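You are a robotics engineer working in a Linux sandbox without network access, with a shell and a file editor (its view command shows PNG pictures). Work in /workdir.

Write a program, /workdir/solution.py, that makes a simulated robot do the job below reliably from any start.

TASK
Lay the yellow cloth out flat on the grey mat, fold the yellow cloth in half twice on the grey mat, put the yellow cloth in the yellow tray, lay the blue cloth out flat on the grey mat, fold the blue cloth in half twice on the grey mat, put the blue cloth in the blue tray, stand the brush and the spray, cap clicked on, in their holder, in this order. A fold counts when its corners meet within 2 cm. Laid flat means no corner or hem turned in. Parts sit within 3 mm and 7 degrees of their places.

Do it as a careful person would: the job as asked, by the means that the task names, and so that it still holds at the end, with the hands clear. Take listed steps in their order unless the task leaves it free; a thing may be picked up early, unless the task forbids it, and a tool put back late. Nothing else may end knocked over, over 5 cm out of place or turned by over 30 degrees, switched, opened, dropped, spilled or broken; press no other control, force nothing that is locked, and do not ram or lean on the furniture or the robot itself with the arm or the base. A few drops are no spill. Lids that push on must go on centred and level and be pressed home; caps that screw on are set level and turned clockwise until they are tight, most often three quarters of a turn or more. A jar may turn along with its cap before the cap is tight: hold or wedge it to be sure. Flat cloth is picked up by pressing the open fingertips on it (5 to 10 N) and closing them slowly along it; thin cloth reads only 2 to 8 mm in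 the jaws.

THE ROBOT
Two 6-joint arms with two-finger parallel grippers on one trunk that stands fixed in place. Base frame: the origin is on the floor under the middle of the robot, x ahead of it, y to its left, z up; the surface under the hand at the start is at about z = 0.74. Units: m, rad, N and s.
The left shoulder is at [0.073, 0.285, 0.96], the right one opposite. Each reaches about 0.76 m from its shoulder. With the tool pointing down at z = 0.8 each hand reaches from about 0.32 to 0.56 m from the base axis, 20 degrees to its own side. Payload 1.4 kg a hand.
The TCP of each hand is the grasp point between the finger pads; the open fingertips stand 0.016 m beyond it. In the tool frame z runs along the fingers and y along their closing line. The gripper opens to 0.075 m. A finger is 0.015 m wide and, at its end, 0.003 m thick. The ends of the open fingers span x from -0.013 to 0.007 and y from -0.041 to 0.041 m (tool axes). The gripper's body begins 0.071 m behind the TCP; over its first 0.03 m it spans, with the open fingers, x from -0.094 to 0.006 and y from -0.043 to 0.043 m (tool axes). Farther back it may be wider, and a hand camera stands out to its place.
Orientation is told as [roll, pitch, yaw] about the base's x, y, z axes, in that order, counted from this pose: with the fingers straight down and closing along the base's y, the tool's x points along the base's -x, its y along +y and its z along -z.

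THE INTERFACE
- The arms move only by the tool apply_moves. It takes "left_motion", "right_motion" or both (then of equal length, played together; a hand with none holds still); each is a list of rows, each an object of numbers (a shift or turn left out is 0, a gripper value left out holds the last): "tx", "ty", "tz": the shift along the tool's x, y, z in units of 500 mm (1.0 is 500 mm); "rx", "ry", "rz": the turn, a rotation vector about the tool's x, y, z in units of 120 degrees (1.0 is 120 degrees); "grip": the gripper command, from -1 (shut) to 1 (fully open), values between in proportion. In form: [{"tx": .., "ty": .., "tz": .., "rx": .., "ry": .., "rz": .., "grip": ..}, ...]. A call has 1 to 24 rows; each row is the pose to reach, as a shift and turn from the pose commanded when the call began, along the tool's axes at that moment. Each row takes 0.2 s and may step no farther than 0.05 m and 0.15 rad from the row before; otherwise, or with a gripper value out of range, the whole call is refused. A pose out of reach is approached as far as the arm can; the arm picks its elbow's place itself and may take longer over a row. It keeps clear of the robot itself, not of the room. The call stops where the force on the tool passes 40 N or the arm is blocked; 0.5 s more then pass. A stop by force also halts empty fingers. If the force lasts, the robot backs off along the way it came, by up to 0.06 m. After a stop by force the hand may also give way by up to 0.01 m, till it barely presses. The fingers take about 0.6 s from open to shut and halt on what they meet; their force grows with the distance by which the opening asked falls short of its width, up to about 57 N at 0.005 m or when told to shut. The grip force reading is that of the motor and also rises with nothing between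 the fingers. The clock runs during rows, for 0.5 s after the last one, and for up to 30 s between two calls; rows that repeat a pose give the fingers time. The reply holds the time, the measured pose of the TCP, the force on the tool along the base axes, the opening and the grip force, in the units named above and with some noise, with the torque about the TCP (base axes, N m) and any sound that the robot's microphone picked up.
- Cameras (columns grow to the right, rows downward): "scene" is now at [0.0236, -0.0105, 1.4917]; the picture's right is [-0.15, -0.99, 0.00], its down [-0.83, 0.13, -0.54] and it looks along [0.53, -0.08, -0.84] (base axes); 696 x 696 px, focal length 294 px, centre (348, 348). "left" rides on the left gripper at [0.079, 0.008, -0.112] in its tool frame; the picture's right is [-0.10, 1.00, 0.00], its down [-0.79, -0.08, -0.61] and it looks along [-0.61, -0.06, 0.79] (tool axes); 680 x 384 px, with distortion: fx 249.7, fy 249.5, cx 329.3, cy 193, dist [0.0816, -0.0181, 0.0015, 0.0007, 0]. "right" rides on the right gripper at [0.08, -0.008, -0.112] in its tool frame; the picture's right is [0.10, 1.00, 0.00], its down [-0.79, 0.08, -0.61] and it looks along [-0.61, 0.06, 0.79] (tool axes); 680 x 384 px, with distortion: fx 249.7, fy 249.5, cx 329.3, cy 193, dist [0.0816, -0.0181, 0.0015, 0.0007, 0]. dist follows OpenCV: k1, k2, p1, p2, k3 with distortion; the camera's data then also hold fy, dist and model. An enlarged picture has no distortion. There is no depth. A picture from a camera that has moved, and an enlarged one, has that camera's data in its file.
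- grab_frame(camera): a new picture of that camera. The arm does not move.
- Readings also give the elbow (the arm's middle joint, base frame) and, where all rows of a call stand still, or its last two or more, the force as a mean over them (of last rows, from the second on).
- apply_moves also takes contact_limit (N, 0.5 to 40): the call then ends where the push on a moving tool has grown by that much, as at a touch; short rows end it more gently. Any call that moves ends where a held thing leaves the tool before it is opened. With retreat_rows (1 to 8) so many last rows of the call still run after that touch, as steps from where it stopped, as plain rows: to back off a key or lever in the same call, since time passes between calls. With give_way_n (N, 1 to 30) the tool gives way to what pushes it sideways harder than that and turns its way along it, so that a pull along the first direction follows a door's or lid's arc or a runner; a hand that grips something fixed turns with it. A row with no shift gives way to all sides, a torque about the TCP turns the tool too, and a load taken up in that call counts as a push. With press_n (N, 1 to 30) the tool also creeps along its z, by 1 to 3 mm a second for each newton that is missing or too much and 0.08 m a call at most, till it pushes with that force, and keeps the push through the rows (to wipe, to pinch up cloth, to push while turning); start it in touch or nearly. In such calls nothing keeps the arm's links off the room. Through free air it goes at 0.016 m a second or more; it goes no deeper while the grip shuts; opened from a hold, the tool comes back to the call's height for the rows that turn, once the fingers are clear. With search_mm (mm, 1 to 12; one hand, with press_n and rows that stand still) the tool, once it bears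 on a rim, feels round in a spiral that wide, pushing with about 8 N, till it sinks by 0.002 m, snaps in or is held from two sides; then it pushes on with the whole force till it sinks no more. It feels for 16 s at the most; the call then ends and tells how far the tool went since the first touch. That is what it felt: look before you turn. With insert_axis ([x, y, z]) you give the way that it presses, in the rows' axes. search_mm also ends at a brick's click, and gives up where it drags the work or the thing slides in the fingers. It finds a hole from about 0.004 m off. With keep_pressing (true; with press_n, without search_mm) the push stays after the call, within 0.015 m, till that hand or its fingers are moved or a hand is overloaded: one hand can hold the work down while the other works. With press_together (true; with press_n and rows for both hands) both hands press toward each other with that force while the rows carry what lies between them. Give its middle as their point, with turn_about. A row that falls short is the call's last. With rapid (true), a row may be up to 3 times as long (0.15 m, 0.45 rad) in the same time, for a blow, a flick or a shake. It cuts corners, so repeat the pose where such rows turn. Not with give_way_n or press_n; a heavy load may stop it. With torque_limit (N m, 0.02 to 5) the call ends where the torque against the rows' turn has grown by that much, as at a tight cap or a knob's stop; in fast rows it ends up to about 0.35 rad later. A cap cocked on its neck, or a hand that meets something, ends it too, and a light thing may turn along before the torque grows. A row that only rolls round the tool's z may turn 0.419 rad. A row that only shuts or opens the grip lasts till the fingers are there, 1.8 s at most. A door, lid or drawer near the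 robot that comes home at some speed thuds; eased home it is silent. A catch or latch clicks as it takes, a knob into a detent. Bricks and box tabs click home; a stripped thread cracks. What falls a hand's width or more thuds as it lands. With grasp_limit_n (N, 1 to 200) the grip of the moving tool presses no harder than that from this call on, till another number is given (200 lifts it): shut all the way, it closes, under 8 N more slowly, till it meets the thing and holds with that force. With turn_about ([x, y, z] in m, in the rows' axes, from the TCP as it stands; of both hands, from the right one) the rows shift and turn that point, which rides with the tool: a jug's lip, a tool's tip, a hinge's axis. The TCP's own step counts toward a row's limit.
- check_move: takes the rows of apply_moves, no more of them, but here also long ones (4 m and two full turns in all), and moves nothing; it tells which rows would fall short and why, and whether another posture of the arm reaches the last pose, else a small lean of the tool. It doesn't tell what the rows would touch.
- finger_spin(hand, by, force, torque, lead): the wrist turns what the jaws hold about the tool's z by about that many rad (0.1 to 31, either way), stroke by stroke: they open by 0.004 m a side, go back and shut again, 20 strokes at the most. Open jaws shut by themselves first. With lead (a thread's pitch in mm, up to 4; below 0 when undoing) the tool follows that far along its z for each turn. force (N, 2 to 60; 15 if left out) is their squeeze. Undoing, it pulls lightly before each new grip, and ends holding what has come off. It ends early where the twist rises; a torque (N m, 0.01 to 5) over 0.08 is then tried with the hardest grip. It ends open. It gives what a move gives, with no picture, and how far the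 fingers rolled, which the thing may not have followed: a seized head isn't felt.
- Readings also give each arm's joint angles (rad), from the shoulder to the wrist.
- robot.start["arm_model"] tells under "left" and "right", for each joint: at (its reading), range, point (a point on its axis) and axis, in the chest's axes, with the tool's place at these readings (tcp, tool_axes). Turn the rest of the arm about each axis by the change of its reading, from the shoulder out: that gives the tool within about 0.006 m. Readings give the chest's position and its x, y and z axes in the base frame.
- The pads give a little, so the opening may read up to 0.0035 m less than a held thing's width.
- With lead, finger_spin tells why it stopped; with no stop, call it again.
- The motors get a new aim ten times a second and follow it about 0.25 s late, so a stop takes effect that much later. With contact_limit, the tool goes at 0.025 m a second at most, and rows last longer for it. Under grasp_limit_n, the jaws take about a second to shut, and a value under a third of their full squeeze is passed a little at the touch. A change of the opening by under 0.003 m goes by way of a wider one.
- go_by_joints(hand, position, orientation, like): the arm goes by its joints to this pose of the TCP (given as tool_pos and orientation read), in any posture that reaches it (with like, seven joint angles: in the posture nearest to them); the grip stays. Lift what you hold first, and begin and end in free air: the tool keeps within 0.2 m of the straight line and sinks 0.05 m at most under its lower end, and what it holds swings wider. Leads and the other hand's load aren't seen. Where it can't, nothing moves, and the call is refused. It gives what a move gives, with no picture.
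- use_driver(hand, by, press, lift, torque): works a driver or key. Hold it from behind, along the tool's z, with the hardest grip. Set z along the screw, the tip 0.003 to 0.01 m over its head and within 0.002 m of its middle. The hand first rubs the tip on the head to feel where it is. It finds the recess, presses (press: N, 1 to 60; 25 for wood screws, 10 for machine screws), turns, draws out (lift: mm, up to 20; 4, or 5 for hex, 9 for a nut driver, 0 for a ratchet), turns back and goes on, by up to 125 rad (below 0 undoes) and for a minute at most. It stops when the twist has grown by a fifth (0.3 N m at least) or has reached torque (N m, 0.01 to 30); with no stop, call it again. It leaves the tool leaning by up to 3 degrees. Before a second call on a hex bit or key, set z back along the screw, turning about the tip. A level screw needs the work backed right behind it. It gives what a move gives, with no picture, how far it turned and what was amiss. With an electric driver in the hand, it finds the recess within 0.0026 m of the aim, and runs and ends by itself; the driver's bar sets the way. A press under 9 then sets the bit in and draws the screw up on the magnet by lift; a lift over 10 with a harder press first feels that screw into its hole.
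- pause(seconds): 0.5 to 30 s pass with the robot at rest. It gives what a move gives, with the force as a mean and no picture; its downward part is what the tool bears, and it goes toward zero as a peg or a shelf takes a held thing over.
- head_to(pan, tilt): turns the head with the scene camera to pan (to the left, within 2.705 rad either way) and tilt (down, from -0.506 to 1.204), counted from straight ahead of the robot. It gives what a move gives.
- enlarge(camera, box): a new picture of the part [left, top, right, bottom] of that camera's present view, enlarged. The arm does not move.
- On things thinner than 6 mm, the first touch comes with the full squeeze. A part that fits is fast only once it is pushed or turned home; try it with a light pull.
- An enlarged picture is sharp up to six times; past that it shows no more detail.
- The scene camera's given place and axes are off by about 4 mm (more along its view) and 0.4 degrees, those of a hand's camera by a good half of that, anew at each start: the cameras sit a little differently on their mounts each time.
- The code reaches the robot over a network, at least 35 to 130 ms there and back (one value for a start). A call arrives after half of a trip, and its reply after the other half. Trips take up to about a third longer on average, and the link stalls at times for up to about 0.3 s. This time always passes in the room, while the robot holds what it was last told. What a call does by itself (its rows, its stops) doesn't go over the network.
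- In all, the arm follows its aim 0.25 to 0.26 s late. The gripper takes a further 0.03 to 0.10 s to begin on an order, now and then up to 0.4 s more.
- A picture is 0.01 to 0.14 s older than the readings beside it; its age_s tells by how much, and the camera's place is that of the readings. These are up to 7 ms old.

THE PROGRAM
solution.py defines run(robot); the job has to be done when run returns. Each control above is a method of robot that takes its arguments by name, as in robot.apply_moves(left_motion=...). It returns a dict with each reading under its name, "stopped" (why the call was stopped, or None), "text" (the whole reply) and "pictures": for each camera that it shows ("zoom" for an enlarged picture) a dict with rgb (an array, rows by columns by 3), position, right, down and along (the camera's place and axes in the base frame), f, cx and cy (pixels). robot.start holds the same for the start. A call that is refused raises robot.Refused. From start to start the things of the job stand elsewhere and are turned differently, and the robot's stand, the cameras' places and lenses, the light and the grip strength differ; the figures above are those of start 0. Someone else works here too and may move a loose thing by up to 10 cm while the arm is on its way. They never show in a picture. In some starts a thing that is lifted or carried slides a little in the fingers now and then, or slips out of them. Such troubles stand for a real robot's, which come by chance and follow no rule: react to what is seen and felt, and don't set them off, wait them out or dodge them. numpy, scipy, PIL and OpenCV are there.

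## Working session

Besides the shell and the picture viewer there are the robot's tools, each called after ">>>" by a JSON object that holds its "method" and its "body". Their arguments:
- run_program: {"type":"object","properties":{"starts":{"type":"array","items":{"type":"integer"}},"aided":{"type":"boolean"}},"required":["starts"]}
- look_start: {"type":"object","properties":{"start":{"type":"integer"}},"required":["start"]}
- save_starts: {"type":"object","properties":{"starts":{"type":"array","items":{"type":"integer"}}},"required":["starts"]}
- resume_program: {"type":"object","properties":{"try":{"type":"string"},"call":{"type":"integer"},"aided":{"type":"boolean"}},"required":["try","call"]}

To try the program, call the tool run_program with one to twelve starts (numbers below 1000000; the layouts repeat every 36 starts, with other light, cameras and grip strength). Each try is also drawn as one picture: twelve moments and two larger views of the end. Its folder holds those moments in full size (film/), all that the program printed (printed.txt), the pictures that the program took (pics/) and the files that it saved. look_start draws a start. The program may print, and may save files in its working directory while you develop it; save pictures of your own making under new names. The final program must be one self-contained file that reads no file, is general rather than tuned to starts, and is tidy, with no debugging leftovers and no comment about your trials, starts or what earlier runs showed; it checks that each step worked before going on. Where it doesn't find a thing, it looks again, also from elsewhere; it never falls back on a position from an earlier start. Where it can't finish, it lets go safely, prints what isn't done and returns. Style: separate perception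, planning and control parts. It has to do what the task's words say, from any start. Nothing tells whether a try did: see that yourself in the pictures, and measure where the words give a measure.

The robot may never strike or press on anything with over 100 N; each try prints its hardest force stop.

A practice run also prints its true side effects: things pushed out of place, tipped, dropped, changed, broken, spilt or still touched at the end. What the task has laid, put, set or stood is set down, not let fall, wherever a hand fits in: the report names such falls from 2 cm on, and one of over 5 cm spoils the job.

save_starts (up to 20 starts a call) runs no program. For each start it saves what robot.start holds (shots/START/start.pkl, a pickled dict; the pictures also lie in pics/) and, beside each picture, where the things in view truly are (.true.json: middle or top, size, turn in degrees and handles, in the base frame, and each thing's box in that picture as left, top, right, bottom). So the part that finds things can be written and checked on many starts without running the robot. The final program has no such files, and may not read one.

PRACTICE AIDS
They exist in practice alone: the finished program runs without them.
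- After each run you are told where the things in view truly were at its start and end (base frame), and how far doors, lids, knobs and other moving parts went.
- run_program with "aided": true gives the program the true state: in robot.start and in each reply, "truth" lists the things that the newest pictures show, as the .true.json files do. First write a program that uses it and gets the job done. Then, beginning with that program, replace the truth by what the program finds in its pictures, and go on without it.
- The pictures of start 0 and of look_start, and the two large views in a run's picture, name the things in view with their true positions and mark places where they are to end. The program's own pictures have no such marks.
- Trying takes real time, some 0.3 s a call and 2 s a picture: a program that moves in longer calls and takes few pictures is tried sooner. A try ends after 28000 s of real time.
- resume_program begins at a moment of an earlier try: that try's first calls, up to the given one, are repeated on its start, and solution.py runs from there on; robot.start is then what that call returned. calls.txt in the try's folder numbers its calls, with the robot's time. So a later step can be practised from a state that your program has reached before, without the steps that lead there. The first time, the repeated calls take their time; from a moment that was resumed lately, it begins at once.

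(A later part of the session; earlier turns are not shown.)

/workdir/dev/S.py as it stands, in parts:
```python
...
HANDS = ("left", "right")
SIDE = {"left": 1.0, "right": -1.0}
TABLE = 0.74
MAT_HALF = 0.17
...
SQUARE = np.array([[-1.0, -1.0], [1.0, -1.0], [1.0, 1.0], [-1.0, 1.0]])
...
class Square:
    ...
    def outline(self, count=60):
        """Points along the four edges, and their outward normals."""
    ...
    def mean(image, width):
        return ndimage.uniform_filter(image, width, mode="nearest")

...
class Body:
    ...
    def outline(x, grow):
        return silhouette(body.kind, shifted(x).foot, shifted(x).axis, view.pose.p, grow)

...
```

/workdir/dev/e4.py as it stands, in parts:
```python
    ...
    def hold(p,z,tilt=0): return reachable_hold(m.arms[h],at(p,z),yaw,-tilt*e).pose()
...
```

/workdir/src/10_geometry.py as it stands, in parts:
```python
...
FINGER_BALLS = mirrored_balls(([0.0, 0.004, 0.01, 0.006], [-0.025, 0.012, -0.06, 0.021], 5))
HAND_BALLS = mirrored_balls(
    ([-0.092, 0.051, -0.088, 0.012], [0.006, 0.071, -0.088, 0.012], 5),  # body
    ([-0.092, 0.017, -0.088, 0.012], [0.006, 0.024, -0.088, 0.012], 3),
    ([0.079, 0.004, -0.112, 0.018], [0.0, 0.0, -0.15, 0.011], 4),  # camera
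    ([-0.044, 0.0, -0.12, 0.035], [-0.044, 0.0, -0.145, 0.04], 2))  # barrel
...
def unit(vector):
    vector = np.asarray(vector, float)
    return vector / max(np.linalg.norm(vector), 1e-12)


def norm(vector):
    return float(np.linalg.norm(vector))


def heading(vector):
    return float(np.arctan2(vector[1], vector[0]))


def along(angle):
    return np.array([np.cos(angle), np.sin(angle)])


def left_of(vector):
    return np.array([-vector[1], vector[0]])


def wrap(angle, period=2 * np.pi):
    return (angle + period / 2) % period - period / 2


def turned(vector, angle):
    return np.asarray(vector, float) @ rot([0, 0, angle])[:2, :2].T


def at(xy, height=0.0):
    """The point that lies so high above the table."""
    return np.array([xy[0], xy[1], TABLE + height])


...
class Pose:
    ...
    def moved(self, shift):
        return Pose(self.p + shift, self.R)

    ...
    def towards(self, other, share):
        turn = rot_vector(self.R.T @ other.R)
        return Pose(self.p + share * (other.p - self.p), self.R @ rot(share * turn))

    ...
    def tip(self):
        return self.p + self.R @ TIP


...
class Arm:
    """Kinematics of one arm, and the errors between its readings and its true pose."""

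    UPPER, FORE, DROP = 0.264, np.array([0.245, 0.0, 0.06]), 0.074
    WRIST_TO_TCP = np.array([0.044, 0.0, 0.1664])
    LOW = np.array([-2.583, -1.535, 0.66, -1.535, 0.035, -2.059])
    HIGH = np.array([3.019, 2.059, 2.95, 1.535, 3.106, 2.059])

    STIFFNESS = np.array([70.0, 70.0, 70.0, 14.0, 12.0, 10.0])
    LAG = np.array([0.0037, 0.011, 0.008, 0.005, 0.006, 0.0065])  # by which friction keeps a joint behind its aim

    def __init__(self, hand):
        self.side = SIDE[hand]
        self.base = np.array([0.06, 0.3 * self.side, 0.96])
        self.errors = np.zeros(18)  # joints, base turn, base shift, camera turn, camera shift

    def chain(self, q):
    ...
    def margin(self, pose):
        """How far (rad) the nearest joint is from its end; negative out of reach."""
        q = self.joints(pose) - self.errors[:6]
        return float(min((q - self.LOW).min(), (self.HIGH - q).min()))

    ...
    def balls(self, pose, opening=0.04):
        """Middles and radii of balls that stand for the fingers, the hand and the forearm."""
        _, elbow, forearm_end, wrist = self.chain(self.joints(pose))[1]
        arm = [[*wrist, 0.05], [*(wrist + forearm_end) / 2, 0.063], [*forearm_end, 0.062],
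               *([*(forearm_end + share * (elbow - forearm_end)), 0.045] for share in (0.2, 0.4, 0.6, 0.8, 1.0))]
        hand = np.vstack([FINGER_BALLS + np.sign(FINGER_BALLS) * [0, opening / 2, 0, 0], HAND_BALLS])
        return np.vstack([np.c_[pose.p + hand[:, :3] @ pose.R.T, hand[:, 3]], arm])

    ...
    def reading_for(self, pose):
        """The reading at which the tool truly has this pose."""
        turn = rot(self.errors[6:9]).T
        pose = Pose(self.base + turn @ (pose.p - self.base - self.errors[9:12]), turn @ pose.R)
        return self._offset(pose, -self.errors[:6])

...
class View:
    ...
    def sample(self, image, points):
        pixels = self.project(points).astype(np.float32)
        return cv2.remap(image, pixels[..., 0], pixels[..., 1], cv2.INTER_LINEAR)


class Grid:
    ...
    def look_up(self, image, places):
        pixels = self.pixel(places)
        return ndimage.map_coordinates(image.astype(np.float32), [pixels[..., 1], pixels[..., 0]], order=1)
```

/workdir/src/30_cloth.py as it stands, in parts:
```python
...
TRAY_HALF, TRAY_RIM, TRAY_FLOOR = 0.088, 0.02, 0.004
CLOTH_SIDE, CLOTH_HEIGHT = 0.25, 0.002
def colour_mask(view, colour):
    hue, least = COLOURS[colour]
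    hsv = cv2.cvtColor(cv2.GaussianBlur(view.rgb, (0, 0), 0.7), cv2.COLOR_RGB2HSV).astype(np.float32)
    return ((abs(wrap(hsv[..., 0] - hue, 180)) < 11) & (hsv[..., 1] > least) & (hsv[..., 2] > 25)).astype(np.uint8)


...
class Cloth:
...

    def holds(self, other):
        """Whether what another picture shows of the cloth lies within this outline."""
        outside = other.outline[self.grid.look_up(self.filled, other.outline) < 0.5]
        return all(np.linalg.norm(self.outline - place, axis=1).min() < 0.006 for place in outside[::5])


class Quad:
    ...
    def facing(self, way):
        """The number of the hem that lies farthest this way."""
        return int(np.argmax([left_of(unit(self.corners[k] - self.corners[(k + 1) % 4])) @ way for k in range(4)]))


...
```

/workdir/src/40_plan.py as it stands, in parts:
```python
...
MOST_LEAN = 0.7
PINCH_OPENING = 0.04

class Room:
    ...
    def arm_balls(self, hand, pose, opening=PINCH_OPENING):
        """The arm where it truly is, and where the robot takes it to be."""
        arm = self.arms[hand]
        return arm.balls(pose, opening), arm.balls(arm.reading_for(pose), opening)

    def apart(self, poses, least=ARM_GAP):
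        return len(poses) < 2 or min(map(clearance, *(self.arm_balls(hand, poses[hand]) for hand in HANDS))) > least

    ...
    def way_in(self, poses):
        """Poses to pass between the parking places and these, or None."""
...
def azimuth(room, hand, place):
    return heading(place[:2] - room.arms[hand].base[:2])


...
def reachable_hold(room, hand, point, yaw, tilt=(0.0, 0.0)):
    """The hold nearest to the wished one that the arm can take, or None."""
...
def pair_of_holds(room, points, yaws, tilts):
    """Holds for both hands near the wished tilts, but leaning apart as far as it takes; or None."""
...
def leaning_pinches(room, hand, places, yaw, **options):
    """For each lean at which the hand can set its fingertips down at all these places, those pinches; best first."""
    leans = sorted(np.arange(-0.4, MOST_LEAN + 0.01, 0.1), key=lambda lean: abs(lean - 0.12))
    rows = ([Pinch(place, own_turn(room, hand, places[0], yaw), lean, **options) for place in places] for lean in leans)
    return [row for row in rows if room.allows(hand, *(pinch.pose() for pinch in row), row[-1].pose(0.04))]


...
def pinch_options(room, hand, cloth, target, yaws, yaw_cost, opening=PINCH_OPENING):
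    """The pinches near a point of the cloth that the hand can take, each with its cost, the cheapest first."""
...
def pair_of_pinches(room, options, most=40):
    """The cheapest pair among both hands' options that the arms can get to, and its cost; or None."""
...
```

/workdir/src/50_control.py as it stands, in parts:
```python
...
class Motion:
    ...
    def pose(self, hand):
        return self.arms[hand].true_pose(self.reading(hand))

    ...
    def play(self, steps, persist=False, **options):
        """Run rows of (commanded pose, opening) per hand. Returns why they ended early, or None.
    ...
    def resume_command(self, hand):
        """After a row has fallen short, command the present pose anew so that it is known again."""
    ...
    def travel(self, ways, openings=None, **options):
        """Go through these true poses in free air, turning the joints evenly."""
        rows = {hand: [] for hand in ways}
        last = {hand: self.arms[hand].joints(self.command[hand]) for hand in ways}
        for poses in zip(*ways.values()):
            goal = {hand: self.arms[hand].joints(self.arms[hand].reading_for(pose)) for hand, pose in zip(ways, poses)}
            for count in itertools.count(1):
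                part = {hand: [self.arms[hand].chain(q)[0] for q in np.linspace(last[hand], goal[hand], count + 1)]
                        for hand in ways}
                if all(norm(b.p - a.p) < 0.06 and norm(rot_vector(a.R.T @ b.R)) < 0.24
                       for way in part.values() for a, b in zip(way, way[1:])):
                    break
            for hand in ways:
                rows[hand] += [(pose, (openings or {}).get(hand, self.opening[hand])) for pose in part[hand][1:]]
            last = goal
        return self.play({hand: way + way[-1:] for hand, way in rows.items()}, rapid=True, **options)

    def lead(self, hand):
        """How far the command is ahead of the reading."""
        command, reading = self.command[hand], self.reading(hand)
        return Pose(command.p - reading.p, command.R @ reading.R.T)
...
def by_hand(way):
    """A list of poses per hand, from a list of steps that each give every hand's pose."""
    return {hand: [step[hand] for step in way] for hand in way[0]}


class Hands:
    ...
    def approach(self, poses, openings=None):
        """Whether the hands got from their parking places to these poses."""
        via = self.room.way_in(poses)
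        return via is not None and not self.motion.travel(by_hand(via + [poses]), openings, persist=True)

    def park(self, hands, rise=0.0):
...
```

View /tmp/a.png

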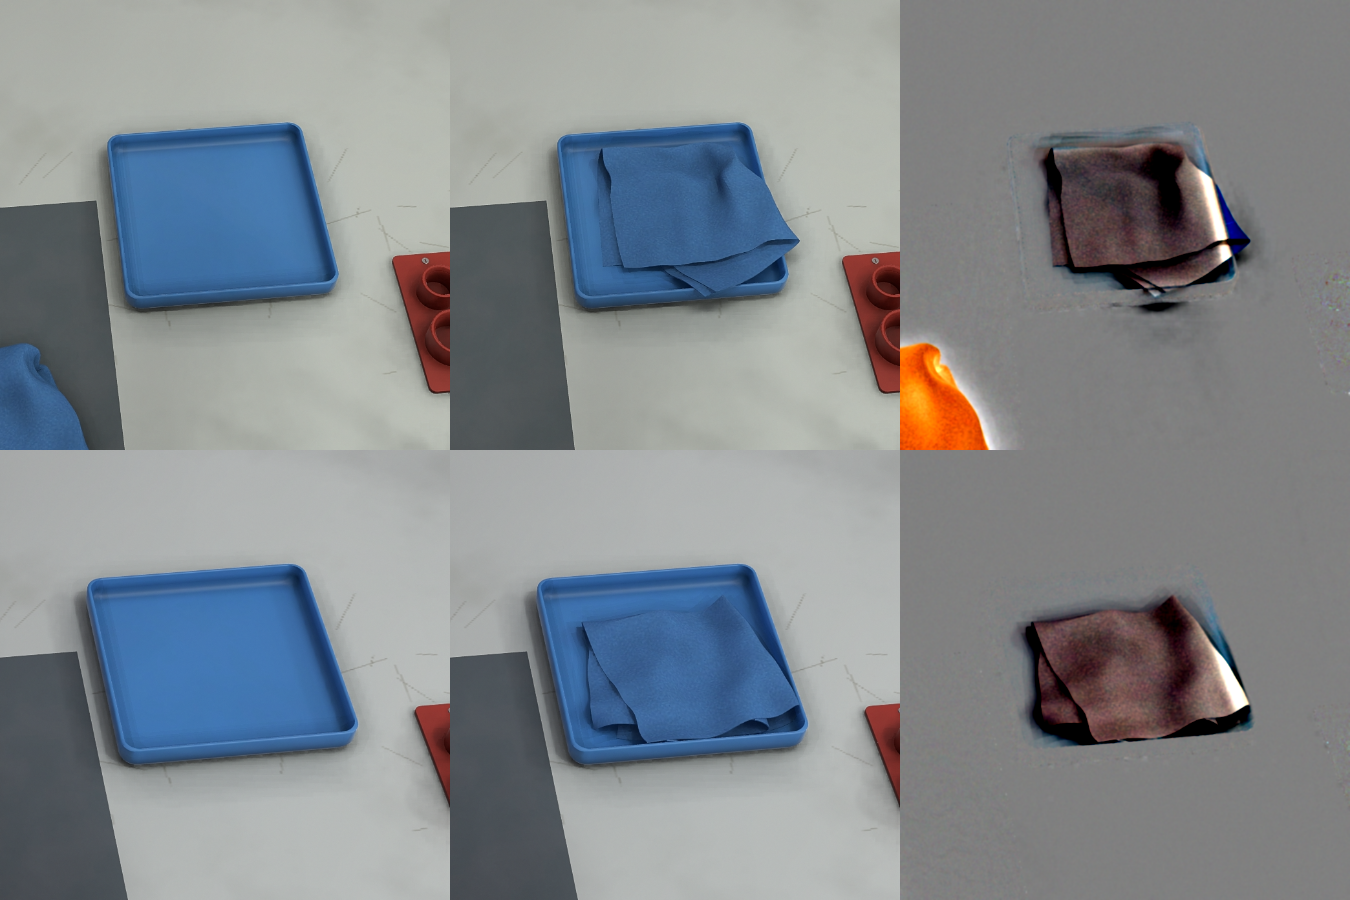

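```bash
cd /workdir && cp -r src src_bak2 && python3 - <<'EOF'
import re
def sub(f, a, b, n=1):
    s=open(f).read(); assert a in s, (f, a); open(f,'w').write(s.replace(a,b,n))
g='src/10_geometry.py'
sub(g,'''        return float(min((q - self.LOW).min(), (self.HIGH - q).min()))''','''        return float(min((q - self.LOW - self.RESERVE).min(), (self.HIGH - q).min()))''')
sub(g,'''    HIGH = np.array([3.019, 2.059, 2.95, 1.535, 3.106, 2.059])
''','''    HIGH = np.array([3.019, 2.059, 2.95, 1.535, 3.106, 2.059])
    RESERVE = np.array([0.0, 0.0, 0.07, 0.0, 0.0, 0.0])  # a nearly straight elbow gains little reach
''')
p='src/40_plan.py'
sub(p,'''        return arm.balls(pose, opening), arm.balls(arm.reading_for(pose), opening)
''','''        both = np.array([arm.balls(pose, opening), arm.balls(arm.reading_for(pose), opening)])
        both[:, len(FINGER_BALLS) + len(HAND_BALLS):, 3] += 0.007
        return both
''')
c='src/50_control.py'
sub(c,'''            last = goal
        return self.play({hand: way + way[-1:] for hand, way in rows.items()}, rapid=True, **options)
''','''            last = goal
        for hand, way in rows.items():
            (end, opening), before = way.pop(), way[-1][0] if way else self.command[hand]
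            way += [(before.towards(end, share), opening) for share in (0.55, 0.85, 1.0, 1.0)]
        return self.play(rows, rapid=True, **options)
''')
sub(c,'''        return via is not None and not self.motion.travel(by_hand(via + [poses]), openings, persist=True)
''','''        if via is None or self.motion.travel(by_hand(via + [poses]), openings, persist=True):
            return False
        for hand in poses:
            self.motion.resume_command(hand)
        return all(norm(self.motion.pose(hand).tip - pose.tip) < 0.025 for hand, pose in poses.items())
''')
v='src/30_cloth.py'
sub(v,'''    def holds(self, other):
        """Whether what another picture shows of the cloth lies within this outline."""
        outside = other.outline[self.grid.look_up(self.filled, other.outline) < 0.5]
        return all(np.linalg.norm(self.outline - place, axis=1).min() < 0.006 for place in outside[::5])
''','''    def within(self, place, distance):
        """The middle of what lies of the cloth at this distance from a place on its outline."""
        places = self.grid.place(np.argwhere(self.filled)[:, ::-1])
        return places[np.argsort(abs(np.linalg.norm(places - place, axis=1) - distance))[:150]].mean(0)

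    def sharpness(self, place):
        """How much like a free corner the outline is at this place, from 0 to 1."""
        return max((corner.square for corner in self.corners if norm(corner.place - place) < 0.016), default=0.0)
''')
s=open(v).read()
s+='''

def has_moved(before, now, colour):
    """Whether the later of two like pictures shows this colour where the earlier one does not."""
    new = colour_mask(now, colour) > cv2.dilate(colour_mask(before, colour), np.ones((7, 7), np.uint8))
    return cv2.morphologyEx(new.astype(np.uint8), cv2.MORPH_OPEN, np.ones((3, 3), np.uint8)).sum() > 200


def flap_lengths(view, colour, place, yaw):
    """How far the cloth reaches to either side of a hand that has gathered it at this place on its edge."""
    aside = np.arange(-0.135, 0.136, 0.002)
    strip = place + aside[:, None, None] * left_of(along(yaw)) + np.arange(0.0, 0.026, 0.005)[:, None] * along(yaw)
    points = np.dstack([strip, np.full(strip.shape[:2], TABLE + CLOTH_HEIGHT)])
    covered = view.sample(colour_mask(view, colour), points).mean(1) > 0.4
    return np.array([-aside[covered].min(initial=0.0), aside[covered].max(initial=0.0)])
'''
open(v,'w').write(s)
EOF
cat > src/45_clothplan.py <<'EOF'
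# ----------------------------------------------------------------------------
# Planning: spreading, folding and stowing a cloth
# ----------------------------------------------------------------------------

HEM_INSET = 0.009  # of the outer fingertip from both hems at a corner
TAUT = 0.012  # how much farther apart than the hem is long the soft arms are told to go
DRAG_HEIGHT, LIFT_HEIGHT, STOW_HEIGHT = 0.055, 0.27, 0.05
FOLD_INSETS = (0.013, 0.015)
STAGGER = 0.0  # by which the first fold's lower layer stands out


@dataclass
class Carry:
    """A pinch by one or both hands, and the way they then go."""
    pinches: dict
    way: list  # poses per hand, step by step
    onward: np.ndarray  # the direction in which the cloth is laid down


@dataclass
class Hang(Carry):
    """A carry with the cloth taut between the hands; its way down is planned once the gap between them is known."""
    yaws: dict
    end: np.ndarray  # where the middle between the hands ends
    length: float  # of the cloth below the hands
    gap: float  # between the hands
    ramp: float  # how much of the run-up for a shallow touchdown there is room for

    def stations(self, gap):
        """The way down: the tail meets the table at a shallow angle, so that it is drawn out and not tucked under."""
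        steps = [(self.length + 0.03 + 0.06 * self.ramp, self.length + 0.035),
                 (self.length + 0.02 + 0.055 * self.ramp, self.length + 0.006),
                 (self.length + 0.005 * self.ramp, self.length - 0.022), (0.075, 0.06)]
        return [(self.end - self.onward * short, height, gap, 0.0) for short, height in steps]


@dataclass
class Slide:
    """Shut fingertips that press on the cloth and shift it."""
    pinches: dict
    shifts: dict


def pair_way(room, stations, yaws, leans):
    """Both hands' poses along stations of (middle, height, gap, turn), or None."""
    way = []
    for middle, height, gap, turn in stations:
        points = {hand: at(middle + SIDE[hand] * gap / 2 * along(np.pi / 2 + turn), height) for hand in HANDS}
        holds = pair_of_holds(room, points, {hand: yaws[hand] + turn for hand in HANDS},
                              {hand: leans[hand] * along(yaws[hand] + turn) for hand in HANDS})
        if holds is None:
            return None
        way.append({hand: hold.pose() for hand, hold in holds.items()})
    halfway = ({hand: a[hand].towards(b[hand], 0.5) for hand in HANDS} for a, b in zip(way, way[1:]))
    return way if all(map(room.apart, halfway)) else None


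def rising(start, end, count=3):
    """Stations from one to the other that gain their height and their gap early."""
    return [tuple(a + (min(1.0, 1.5 * share) if k in (1, 2) else share) * (b - a) for k, (a, b) in enumerate(zip(start, end)))
            for share in np.linspace(0, 1, count + 1)]


def station_of(pinches, height):
    across = pinches["left"].place - pinches["right"].place
    return (pinches["left"].place + pinches["right"].place) / 2, height, norm(across), wrap(heading(across) - np.pi / 2)


def flat_places(mat):
    """Where a flat cloth is best laid: on the mat, or else near it."""
    y = np.clip(0.0, mat.middle[1] - 0.012, mat.middle[1] + 0.012)
    return [np.array([mat.middle[0] + x, y]) for x in (-0.005, -0.02, 0.012, -0.035, 0.03, 0.055, -0.06, 0.08)]


def hem_pinches(room, cloth, hem, way):
    """Pinches at the hem's ends, for laying it away from the robot (way 1) or toward it (-1), and their cost; or None."""
    ends, ways = (dict(zip(HANDS, pair[::-int(way)])) for pair in (hem.ends, hem.ways))
    if abs(wrap(heading(ends["left"] - ends["right"]) - np.pi / 2)) > 1.75:
        return None
    options = {}
    for hand in HANDS:
        best, inward = heading(ways[hand]), way * SIDE[hand] * -left_of(ways[hand])
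        target = ends[hand] + HEM_INSET * ways[hand] + (HEM_INSET + PINCH_OPENING / 2) * inward
        options[hand] = pinch_options(room, hand, cloth, target, best + np.add.outer([0, np.pi], [-0.5, -0.25, 0, 0.25, 0.5]).ravel(),
                                      lambda yaw: 8 * wrap(yaw - best, np.pi) ** 2 + 1.7 * (np.cos(yaw - best) < 0))
    pair = pair_of_pinches(room, options)
    return pair and (*pair, {hand: wrap(pair[1][hand].yaw - heading(ways[hand]) - SIDE[hand] * np.pi / 2) for hand in HANDS})


def spreading(room, hand, inner, yaw, onward):
    """Ways to open the jaws on the table while the inner finger stays at this place."""
    anchor = -np.sign(left_of(along(yaw)) @ onward)
    end = inner - anchor * PINCH_OPENING / 2 * left_of(along(yaw))
    rows = leaning_pinches(room, hand, [inner - 0.035 * onward, end], yaw, anchor=anchor)
    return [row[-1] for row in rows if abs(row[-1].yaw - yaw) < 1e-6]


def plan_laying(room, hang, gap):
    """The way down with this gap between the hands, and the pinches that are undone at its end; or None."""
    spreads = [spreading(room, hand, hang.end + [0, SIDE[hand] * gap / 2], hang.yaws[hand], hang.onward) for hand in HANDS]
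    spread = next((dict(zip(HANDS, pair)) for pair in itertools.product(*spreads)
                   if room.apart({hand: pinch.pose(0, 0) for hand, pinch in zip(HANDS, pair)})), None)
    way = spread and pair_way(room, hang.stations(gap), hang.yaws, {hand: spread[hand].lean for hand in HANDS})
    return way and (way, spread)


def plan_hang(room, cloth, hem):
    """Lift the cloth by the ends of this hem and lay it down on the mat. Returns the cost and the plan, or None."""
    plans, length = [], CLOTH_SIDE - HEM_INSET - PINCH_OPENING
    gap = min(CLOTH_SIDE, hem.length + 0.04) - 2 * HEM_INSET
    for way in (1.0, -1.0):
        pair = hem_pinches(room, cloth, hem, way)
        for ramp, (rank, target) in itertools.product((1.0, 0.5), enumerate(flat_places(room.mat))) if pair else ():
            cost, pinches, yaws = pair
            onward, start = np.array([way, 0.0]), station_of(pinches, 0.04)
            hang = Hang(pinches, [], onward, yaws, target + onward * (length - CLOTH_SIDE / 2), length, gap, ramp)
            laying = plan_laying(room, hang, gap)
            hang.way = laying and pair_way(room, rising(start, hang.stations(gap + TAUT)[0]), yaws,
                                           {hand: laying[1][hand].lean for hand in HANDS})
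            if hang.way:
                plans.append((cost + 0.1 * rank + 2 * (1 - ramp) + 0.3 * abs(start[3]), hang))
                break
    return min(plans, key=lambda plan: plan[0], default=None)


def span_way(room, hang, gap):
    """The way down, with this gap, for a cloth that is not held by a hem; or None."""
    return pair_way(room, hang.stations(gap) + [(hang.end, 0.012, gap, 0.0)], hang.yaws, dict.fromkeys(HANDS, 0.1))


def plan_span(room, cloth, tips):
    """Lift a tangled cloth by two far tips, draw it taut between them and lay it down; or None."""
    places = sorted((cloth.within(tip, 0.036) for tip in tips), key=lambda place: -place[1])
    options = {}
    for hand, place, other in zip(HANDS, places, places[::-1]):
        turns = (0.0, 0.4, -0.4, 0.8, -0.8, 1.2, -1.2, np.pi)
        options[hand] = sorted(((abs(turn) + 2 * (pinch.lean - 0.1) ** 2, pinch) for turn in turns
                                for pinch, in leaning_pinches(room, hand, [place], heading(other - place) + turn)),
                               key=lambda option: option[0])
    pair = pair_of_pinches(room, options)
    for target, way in itertools.product(flat_places(room.mat), (1.0, -1.0)) if pair else ():
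        start, onward = station_of(pair[1], 0.04), np.array([way, 0.0])
        yaws = {hand: pinch.yaw - start[3] for hand, pinch in pair[1].items()}
        hang = Hang(pair[1], [], onward, yaws, target + 0.06 * onward, 0.175, start[2], 0.5)
        hang.way = span_way(room, hang, hang.gap) and pair_way(room, rising(start, hang.stations(hang.gap)[0]), yaws,
                                                               dict.fromkeys(HANDS, 0.1))
        if hang.way:
            return hang
    return None


def plan_drag(room, hand, cloth, corner, end, height):
    """Draw the cloth by a corner to this place, at first so high; or None."""
    onward, best = unit(end - corner.place), heading(corner.inward) + np.pi / 2
    turn = wrap(heading(onward) - heading(-corner.inward))
    options = pinch_options(room, hand, cloth, corner.place,
                            [best + more + half for more in (-0.6, -0.3, 0, 0.3, 0.6) for half in (0, np.pi)],
                            lambda yaw: 2 * wrap(yaw - best, np.pi) ** 2, CORNER_OPENING)
    for _, pinch in options[:8]:
        route = [(pinch.place, DRAG_HEIGHT, 0.0), (end - 0.02 * onward, DRAG_HEIGHT, turn), (end, 0.012, turn)]
        if height > DRAG_HEIGHT:
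            route[1:1] = [(end - onward * (height - 0.04), height, turn), (end - onward * (height - 0.08), height - 0.06, turn)]
        holds = [reachable_hold(room, hand, at(place, z), pinch.yaw + more) for place, z, more in route]
        if all(holds) and all(room.way_in({hand: pose}) is not None for pose in (pinch.pose(0.04), holds[-1].pose())):
            return Carry({hand: pinch}, [{hand: pose} for pose in (pinch.pose(0.03), *(hold.pose() for hold in holds))], onward)
    return None


def sweeps(cloth, end, things):
    """Whether the cloth would be drawn over one of these places on its way."""
    hull = cv2.convexHull(np.vstack([cloth.outline[::5], end]).astype(np.float32))
    return any(cv2.pointPolygonTest(hull, (float(x), float(y)), True) > -0.008 for x, y in things)


def plan_opening_drag(room, cloth, things, height, shunned):
    """The drag onto the mat that is likeliest to open the cloth, rather not by a corner at the shunned places; or None."""
    options = []
    for corner in cloth.corners:
        merit = 0.5 * corner.quality + 0.2 * (2.2 - corner.angle) - sum(norm(corner.place - place) < 0.04 for place in shunned)
        for offset in itertools.product(np.arange(-0.12, 0.13, 0.04), repeat=2):
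            end = room.mat.place(offset)
            way = unit(end - corner.place)
            if norm(end - corner.place) > 0.08 and corner.angle < 2.3:
                fitness = 1.5 * abs(way[1]) if height > DRAG_HEIGHT else unit(corner.place - cloth.middle) @ way
                cost = 6 * norm(end - 0.17 * way - room.mat.middle) - fitness - merit
                options.append((cost + sweeps(cloth, end, things), corner, end))
    tried = []
    for _, corner, end in sorted(options, key=lambda option: option[0]):
        for hand in sorted(HANDS, key=lambda hand: -SIDE[hand] * (corner.place[1] + end[1] / 2)):
            base = room.arms[hand].base[:2]
            if max(norm(end - base), norm(corner.place - base) - 0.04) < 0.6 and tried.count((corner.index, hand)) < 4:
                tried.append((corner.index, hand))
                plan = plan_drag(room, hand, cloth, corner, end, height)
                if plan:
                    return plan
    return None


def plan_slide(room, spots, shifts):
    """Both hands' fingertips on these two spots, to go on by these shifts; or None."""
    plans = []
    for order in ((0, 1), (1, 0)):
        if spots[order[0]][1] < spots[order[1]][1] - 0.06:
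            continue
        options = {hand: [] for hand in HANDS}
        for (hand, k), turn in itertools.product(zip(HANDS, order), (0, -0.5, 0.5, -1.0, 1.0)):
            yaw = azimuth(room, hand, spots[k]) + turn
            place = spots[k] + 0.004 * along(yaw)
            options[hand] += [(2 * (pinch.lean - 0.15) ** 2 + 0.2 * abs(turn), pinch) for pinch, _ in
                              leaning_pinches(room, hand, [place, place + shifts[k]], yaw, opening=0.0) if pinch.lean > 0.05]
        pair = pair_of_pinches(room, {hand: sorted(found, key=lambda option: option[0]) for hand, found in options.items()})
        moves = {hand: shifts[k] for hand, k in zip(HANDS, order)}
        if pair and room.apart({hand: pinch.pose().moved(np.r_[moves[hand], 0.0]) for hand, pinch in pair[1].items()}):
            plans.append((pair[0], Slide(pair[1], moves)))
    return min(plans, key=lambda plan: plan[0])[1] if plans else None


def spot_within(cloth, start, way):
    """The first place from start along this way that has room for a fingertip on the cloth."""
    places = start + np.outer(np.arange(-0.01, 0.09, 0.001), way)
    return places[(cloth.grid.look_up(cloth.depth, places) > 0.008).argmax()]


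def plan_stretch(room, cloth, quad):
    """Pin one end of the shortest side and pull at the other, nearer to the pleat, to draw that out; or None."""
    k = int(quad.lengths.argmin())
    a, b, beyond_b, beyond_a = np.roll(quad.corners, -k, 0)
    shares = np.linspace(0.08, 0.92, 40)
    lines = np.array([a + s * (b - a) + t * (beyond_a - a) for s in shares for t in (0.08, 0.16, 0.24, 0.32)])
    creases = cloth.grid.look_up(cloth.creases, lines).reshape(len(shares), -1).mean(1) ** 2
    if creases @ shares > 0.5 * creases.sum():
        a, b, beyond_a, beyond_b = b, a, beyond_b, beyond_a
    for pulled, pinned in ((0.05, 0.05), (0.05, 0.25), (0.25, 0.25), (0.25, 0.5), (0.5, 0.5), (0.05, 0.6), (0.25, 0.9)):
        start, opposite, pin = a + pulled * (beyond_a - a), b + pulled * (beyond_b - b), b + pinned * (beyond_b - b)
        way, missing = unit(start - opposite), CLOTH_SIDE - norm(start - opposite)
        for back in (0.0, 0.06) if missing > 0.003 else ():
            spots = [spot_within(cloth, start, -way), spot_within(cloth, pin + (0.012 + back) * way, way)]
            plan = plan_slide(room, spots, [(missing + 0.006) * way, np.zeros(2)])
            if plan:
                return plan
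    return None


def plan_corner_pull(room, cloth, quad, k):
    """Pin the cloth and pull a rumpled corner out along the diagonal; or None."""
    start, way = quad.corners[k], quad.inward(k)
    pull = -(min(quad.corner_gaps[k], 0.03) + 0.006) * way
    plans = (plan_slide(room, [spot_within(cloth, start, way), start + far * turned(way, angle)], [pull, np.zeros(2)])
             for far, angle in ((0.25, 0.0), (0.18, 0.0), (0.2, 0.45), (0.2, -0.45)))
    return next(filter(None, plans), None)


def plan_corner_lift(room, cloth, quad, k):
    """A pinch that raises a corner off the mat, so that a tip which is turned under falls open; or None."""
    options, outer = [], quad.corners[k] + (max(quad.corner_gaps[k], 0.014) + 0.026) * quad.inward(k)
    for hand, half, turn in itertools.product(HANDS, (1, -1), (0.0, 0.35, -0.35)):
        way = turned(quad.inward(k), turn)
        place = outer + PINCH_OPENING / 2 * way
        options += [(abs(wrap(pinch.yaw - azimuth(room, hand, place))) + 2 * abs(pinch.lean - 0.1) + 4 * abs(turn), hand, pinch)
                    for _, pinch in leaning_pinches(room, hand, [place + PINCH_OPENING / 2 * way, place],
                                                    heading(way) - half * np.pi / 2, anchor=half)]
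    plans = ({hand: pinch} for _, hand, pinch in sorted(options, key=lambda option: option[0])[:6]
             if room.way_in({hand: pinch.pose(0.04)}) is not None)
    return next(plans, None)


def skew_of(quad, mat):
    return wrap(heading(quad.midpoints[0] - quad.midpoints[2]) - mat.yaw, np.pi / 2)


def plan_shift(room, cloth, quad):
    """Draw the spread cloth toward the mat's middle, and square with it, by the two corners that lead; or None."""
    way = flat_places(room.mat)[0] - quad.middle
    k = quad.facing(way)
    ends = [(quad.corners[j], quad.inward(j)) for j in (k, (k + 1) % 4)]
    for share, inset in itertools.product((1.0, 0.5), (0.0, 0.2)):
        shift, turn = share * unit(way) * min(norm(way), 0.09), -share * np.clip(skew_of(quad, room.mat), -0.3, 0.3)
        spots = [spot_within(cloth, corner + inset * (other - corner), inward) for (corner, inward), (other, _) in zip(ends, ends[::-1])]
        plan = plan_slide(room, spots, [quad.middle + shift + turned(spot - quad.middle, turn) - spot for spot in spots])
        if plan:
            return plan
    return None


def fold_pinches(room, ends, fold):
    """For the first fold (0) or the second (1): pinches that close across the line between the ends, and their cost; or None."""
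    line = unit(ends[0] - ends[1])
    places = sorted([ends[0] - FOLD_INSETS[fold] * line, ends[1] + FOLD_INSETS[fold] * line], key=lambda place: -place[1])
    options = {hand: sorted(((2 * (pinch.lean - 0.15) ** 2, pinch) for pinch, in
                             leaning_pinches(room, hand, [place], heading(other - place))), key=lambda option: option[0])
               for hand, place, other in zip(HANDS, places, places[::-1])}
    return pair_of_pinches(room, options)


def plan_fold(room, pinches, target, onward):
    """Lift a cloth double by pinches on its middle line and lay it down with its middle at target; or None."""
    start, pleat = station_of(pinches, 0.03), PINCH_OPENING / 2
    gap, turn = start[2] + 0.003, start[3] + wrap(heading(onward) - start[3], np.pi)
    length = CLOTH_SIDE / 2 - pleat
    end = target + onward * (length - CLOTH_SIDE / 4)
    steps = [(length + 0.11, length + 0.02), (length + 0.06, length + 0.003), (length + 0.01, length - 0.015),
             (length / 2 + 0.005, length / 2), (0.022, 0.02), (0.0, 0.004), (-pleat - 0.008, 0.008)]
    stations = [(end - onward * short, height, gap, turn) for short, height in steps]
    lifted = (start[0], length + 0.025, gap, start[3])
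    way = pair_way(room, rising(lifted, stations[0], 2) + stations[1:], {hand: pinches[hand].yaw - start[3] for hand in HANDS},
                   {hand: pinch.lean for hand, pinch in pinches.items()})
    return way and Carry(pinches, [{hand: pinch.pose(0.03) for hand, pinch in pinches.items()}] + way, onward)


def fold_places(mat, onward):
    """Places on the mat for the middle of a once-folded cloth whose fold leads onward, the best in reach first."""
    free = MAT_HALF - 0.012 - CLOTH_SIDE * (abs(onward) / 4 + abs(onward[::-1]) / 2)
    places = [mat.place(free * share) for share in itertools.product((-1, 0, 1), (-1, -0.5, 0, 0.5, 1))]
    return sorted(places, key=lambda place: norm(place - [0.42, 0.0]))


def plan_first_fold(room, quad, side):
    """Fold the flat cloth and lay it turned so that both hands can take it for the second fold; or None."""
    k = quad.facing(np.array([0.0, 1.0]))
    ends = quad.midpoints[[k, k - 2]]
    ahead = unit(quad.midpoints[k - 1] - quad.midpoints[k - 3])
    pairs = {way: fold_pinches(room, ends - way * STAGGER / 2 * ahead, 0) for way in (1, -1)}
    for count, angle in itertools.product((3, 8), np.radians([60, 70, 50, 80, 40, 90, -60, -70, -50, -80, -40, -90]) * side):
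        pair = pairs[1 if left_of(along(angle)) @ (ends[0] - ends[1]) > 0 else -1]
        for target in fold_places(room.mat, along(angle))[count // 8 * 3:count] if pair else ():
            second = target + np.outer([1, -1], along(angle)) * CLOTH_SIDE / 4
            if all(fold_pinches(room, second + [shift, 0], 1) for shift in (0.008, -0.008)):
                plan = plan_fold(room, pair[1], target, along(angle))
                if plan:
                    return plan
    return None


def plan_second_fold(room, spine, hem, side):
    """Fold the once-folded cloth across and lay it with its closed corner toward the tray on that side; or None."""
    pair = fold_pinches(room, [spine, hem], 1)
    angles = [0.0, 0.3, -0.3] if (spine[1] - hem[1]) * side > 0 else side * np.array([1.2, 0.9, 0.6, 0.3, 0.0])
    offsets = [(-0.04, 0.06), (-0.04, 0.0), (0.02, 0.05), (0.02, 0.0), (-0.06, -0.06), (0.05, 0.0), (0.08, 0.0)]
    plans = (plan_fold(room, pair[1], room.mat.place([x, side * y]), along(angle))
             for angle, (x, y) in itertools.product(angles, offsets) if pair)
    return next(filter(None, plans), None)


def plan_stow(room, hand, corner, inward, tray):
    """Gather the folded cloth's closed corner from outside, and draw it over the rim and along the tray's diagonal; or None."""
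    onward = max((unit(turned(c, tray.yaw)) for c in SQUARE), key=lambda way: way @ unit(tray.middle - corner - 0.1 * inward))
    held, turn = PINCH_OPENING - 0.008, wrap(heading(onward) - heading(-inward))
    end = tray.middle + onward * (CLOTH_SIDE / 8 ** 0.5 - held + 0.01)
    yaws = heading(inward) + np.array([1, -1]) * np.pi / 2
    for yaw in sorted(yaws, key=lambda yaw: abs(wrap(yaw - azimuth(room, hand, corner)))):
        anchor = np.sign(left_of(along(yaw)) @ inward)
        place = corner + (held - PINCH_OPENING / 2) * inward + 0.002 * along(yaw)
        for pinch, in leaning_pinches(room, hand, [place], yaw, anchor=anchor, roll=anchor * STOW_ROLL)[:3]:
            start = pinch.pose(0.03, 0.0).tip[:2]
            route = [(start - 0.015 * inward, STOW_HEIGHT, 0.0), (end - 0.17 * onward, STOW_HEIGHT, turn),
                     (end - 0.08 * onward, STOW_HEIGHT, turn), (end - 0.015 * onward, 0.034, turn), (end, TRAY_FLOOR + 0.008, turn)]
            if (start - route[1][0]) @ onward > 0:
                del route[1]
            holds = [reachable_hold(room, hand, at(place, z), pinch.yaw + more) for place, z, more in route]
            if all(holds) and room.way_in({hand: pinch.pose(0.04)}) is not None:
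                return Carry({hand: pinch}, [{hand: hold.pose()} for hold in holds], onward)
    return None


STOW_ROLL = 0.03
EOF
sed -i 's/^PINCH_OPENING = 0.04$/PINCH_OPENING, CORNER_OPENING = 0.05, 0.04/' src/40_plan.py; grep -n 'PINCH_OPENING' src/{35,47,75,85}*.py; grep -n 'opening=0.04' src/*.py
```

```text
src/10_geometry.py:170:    def balls(self, pose, opening=0.04):
```

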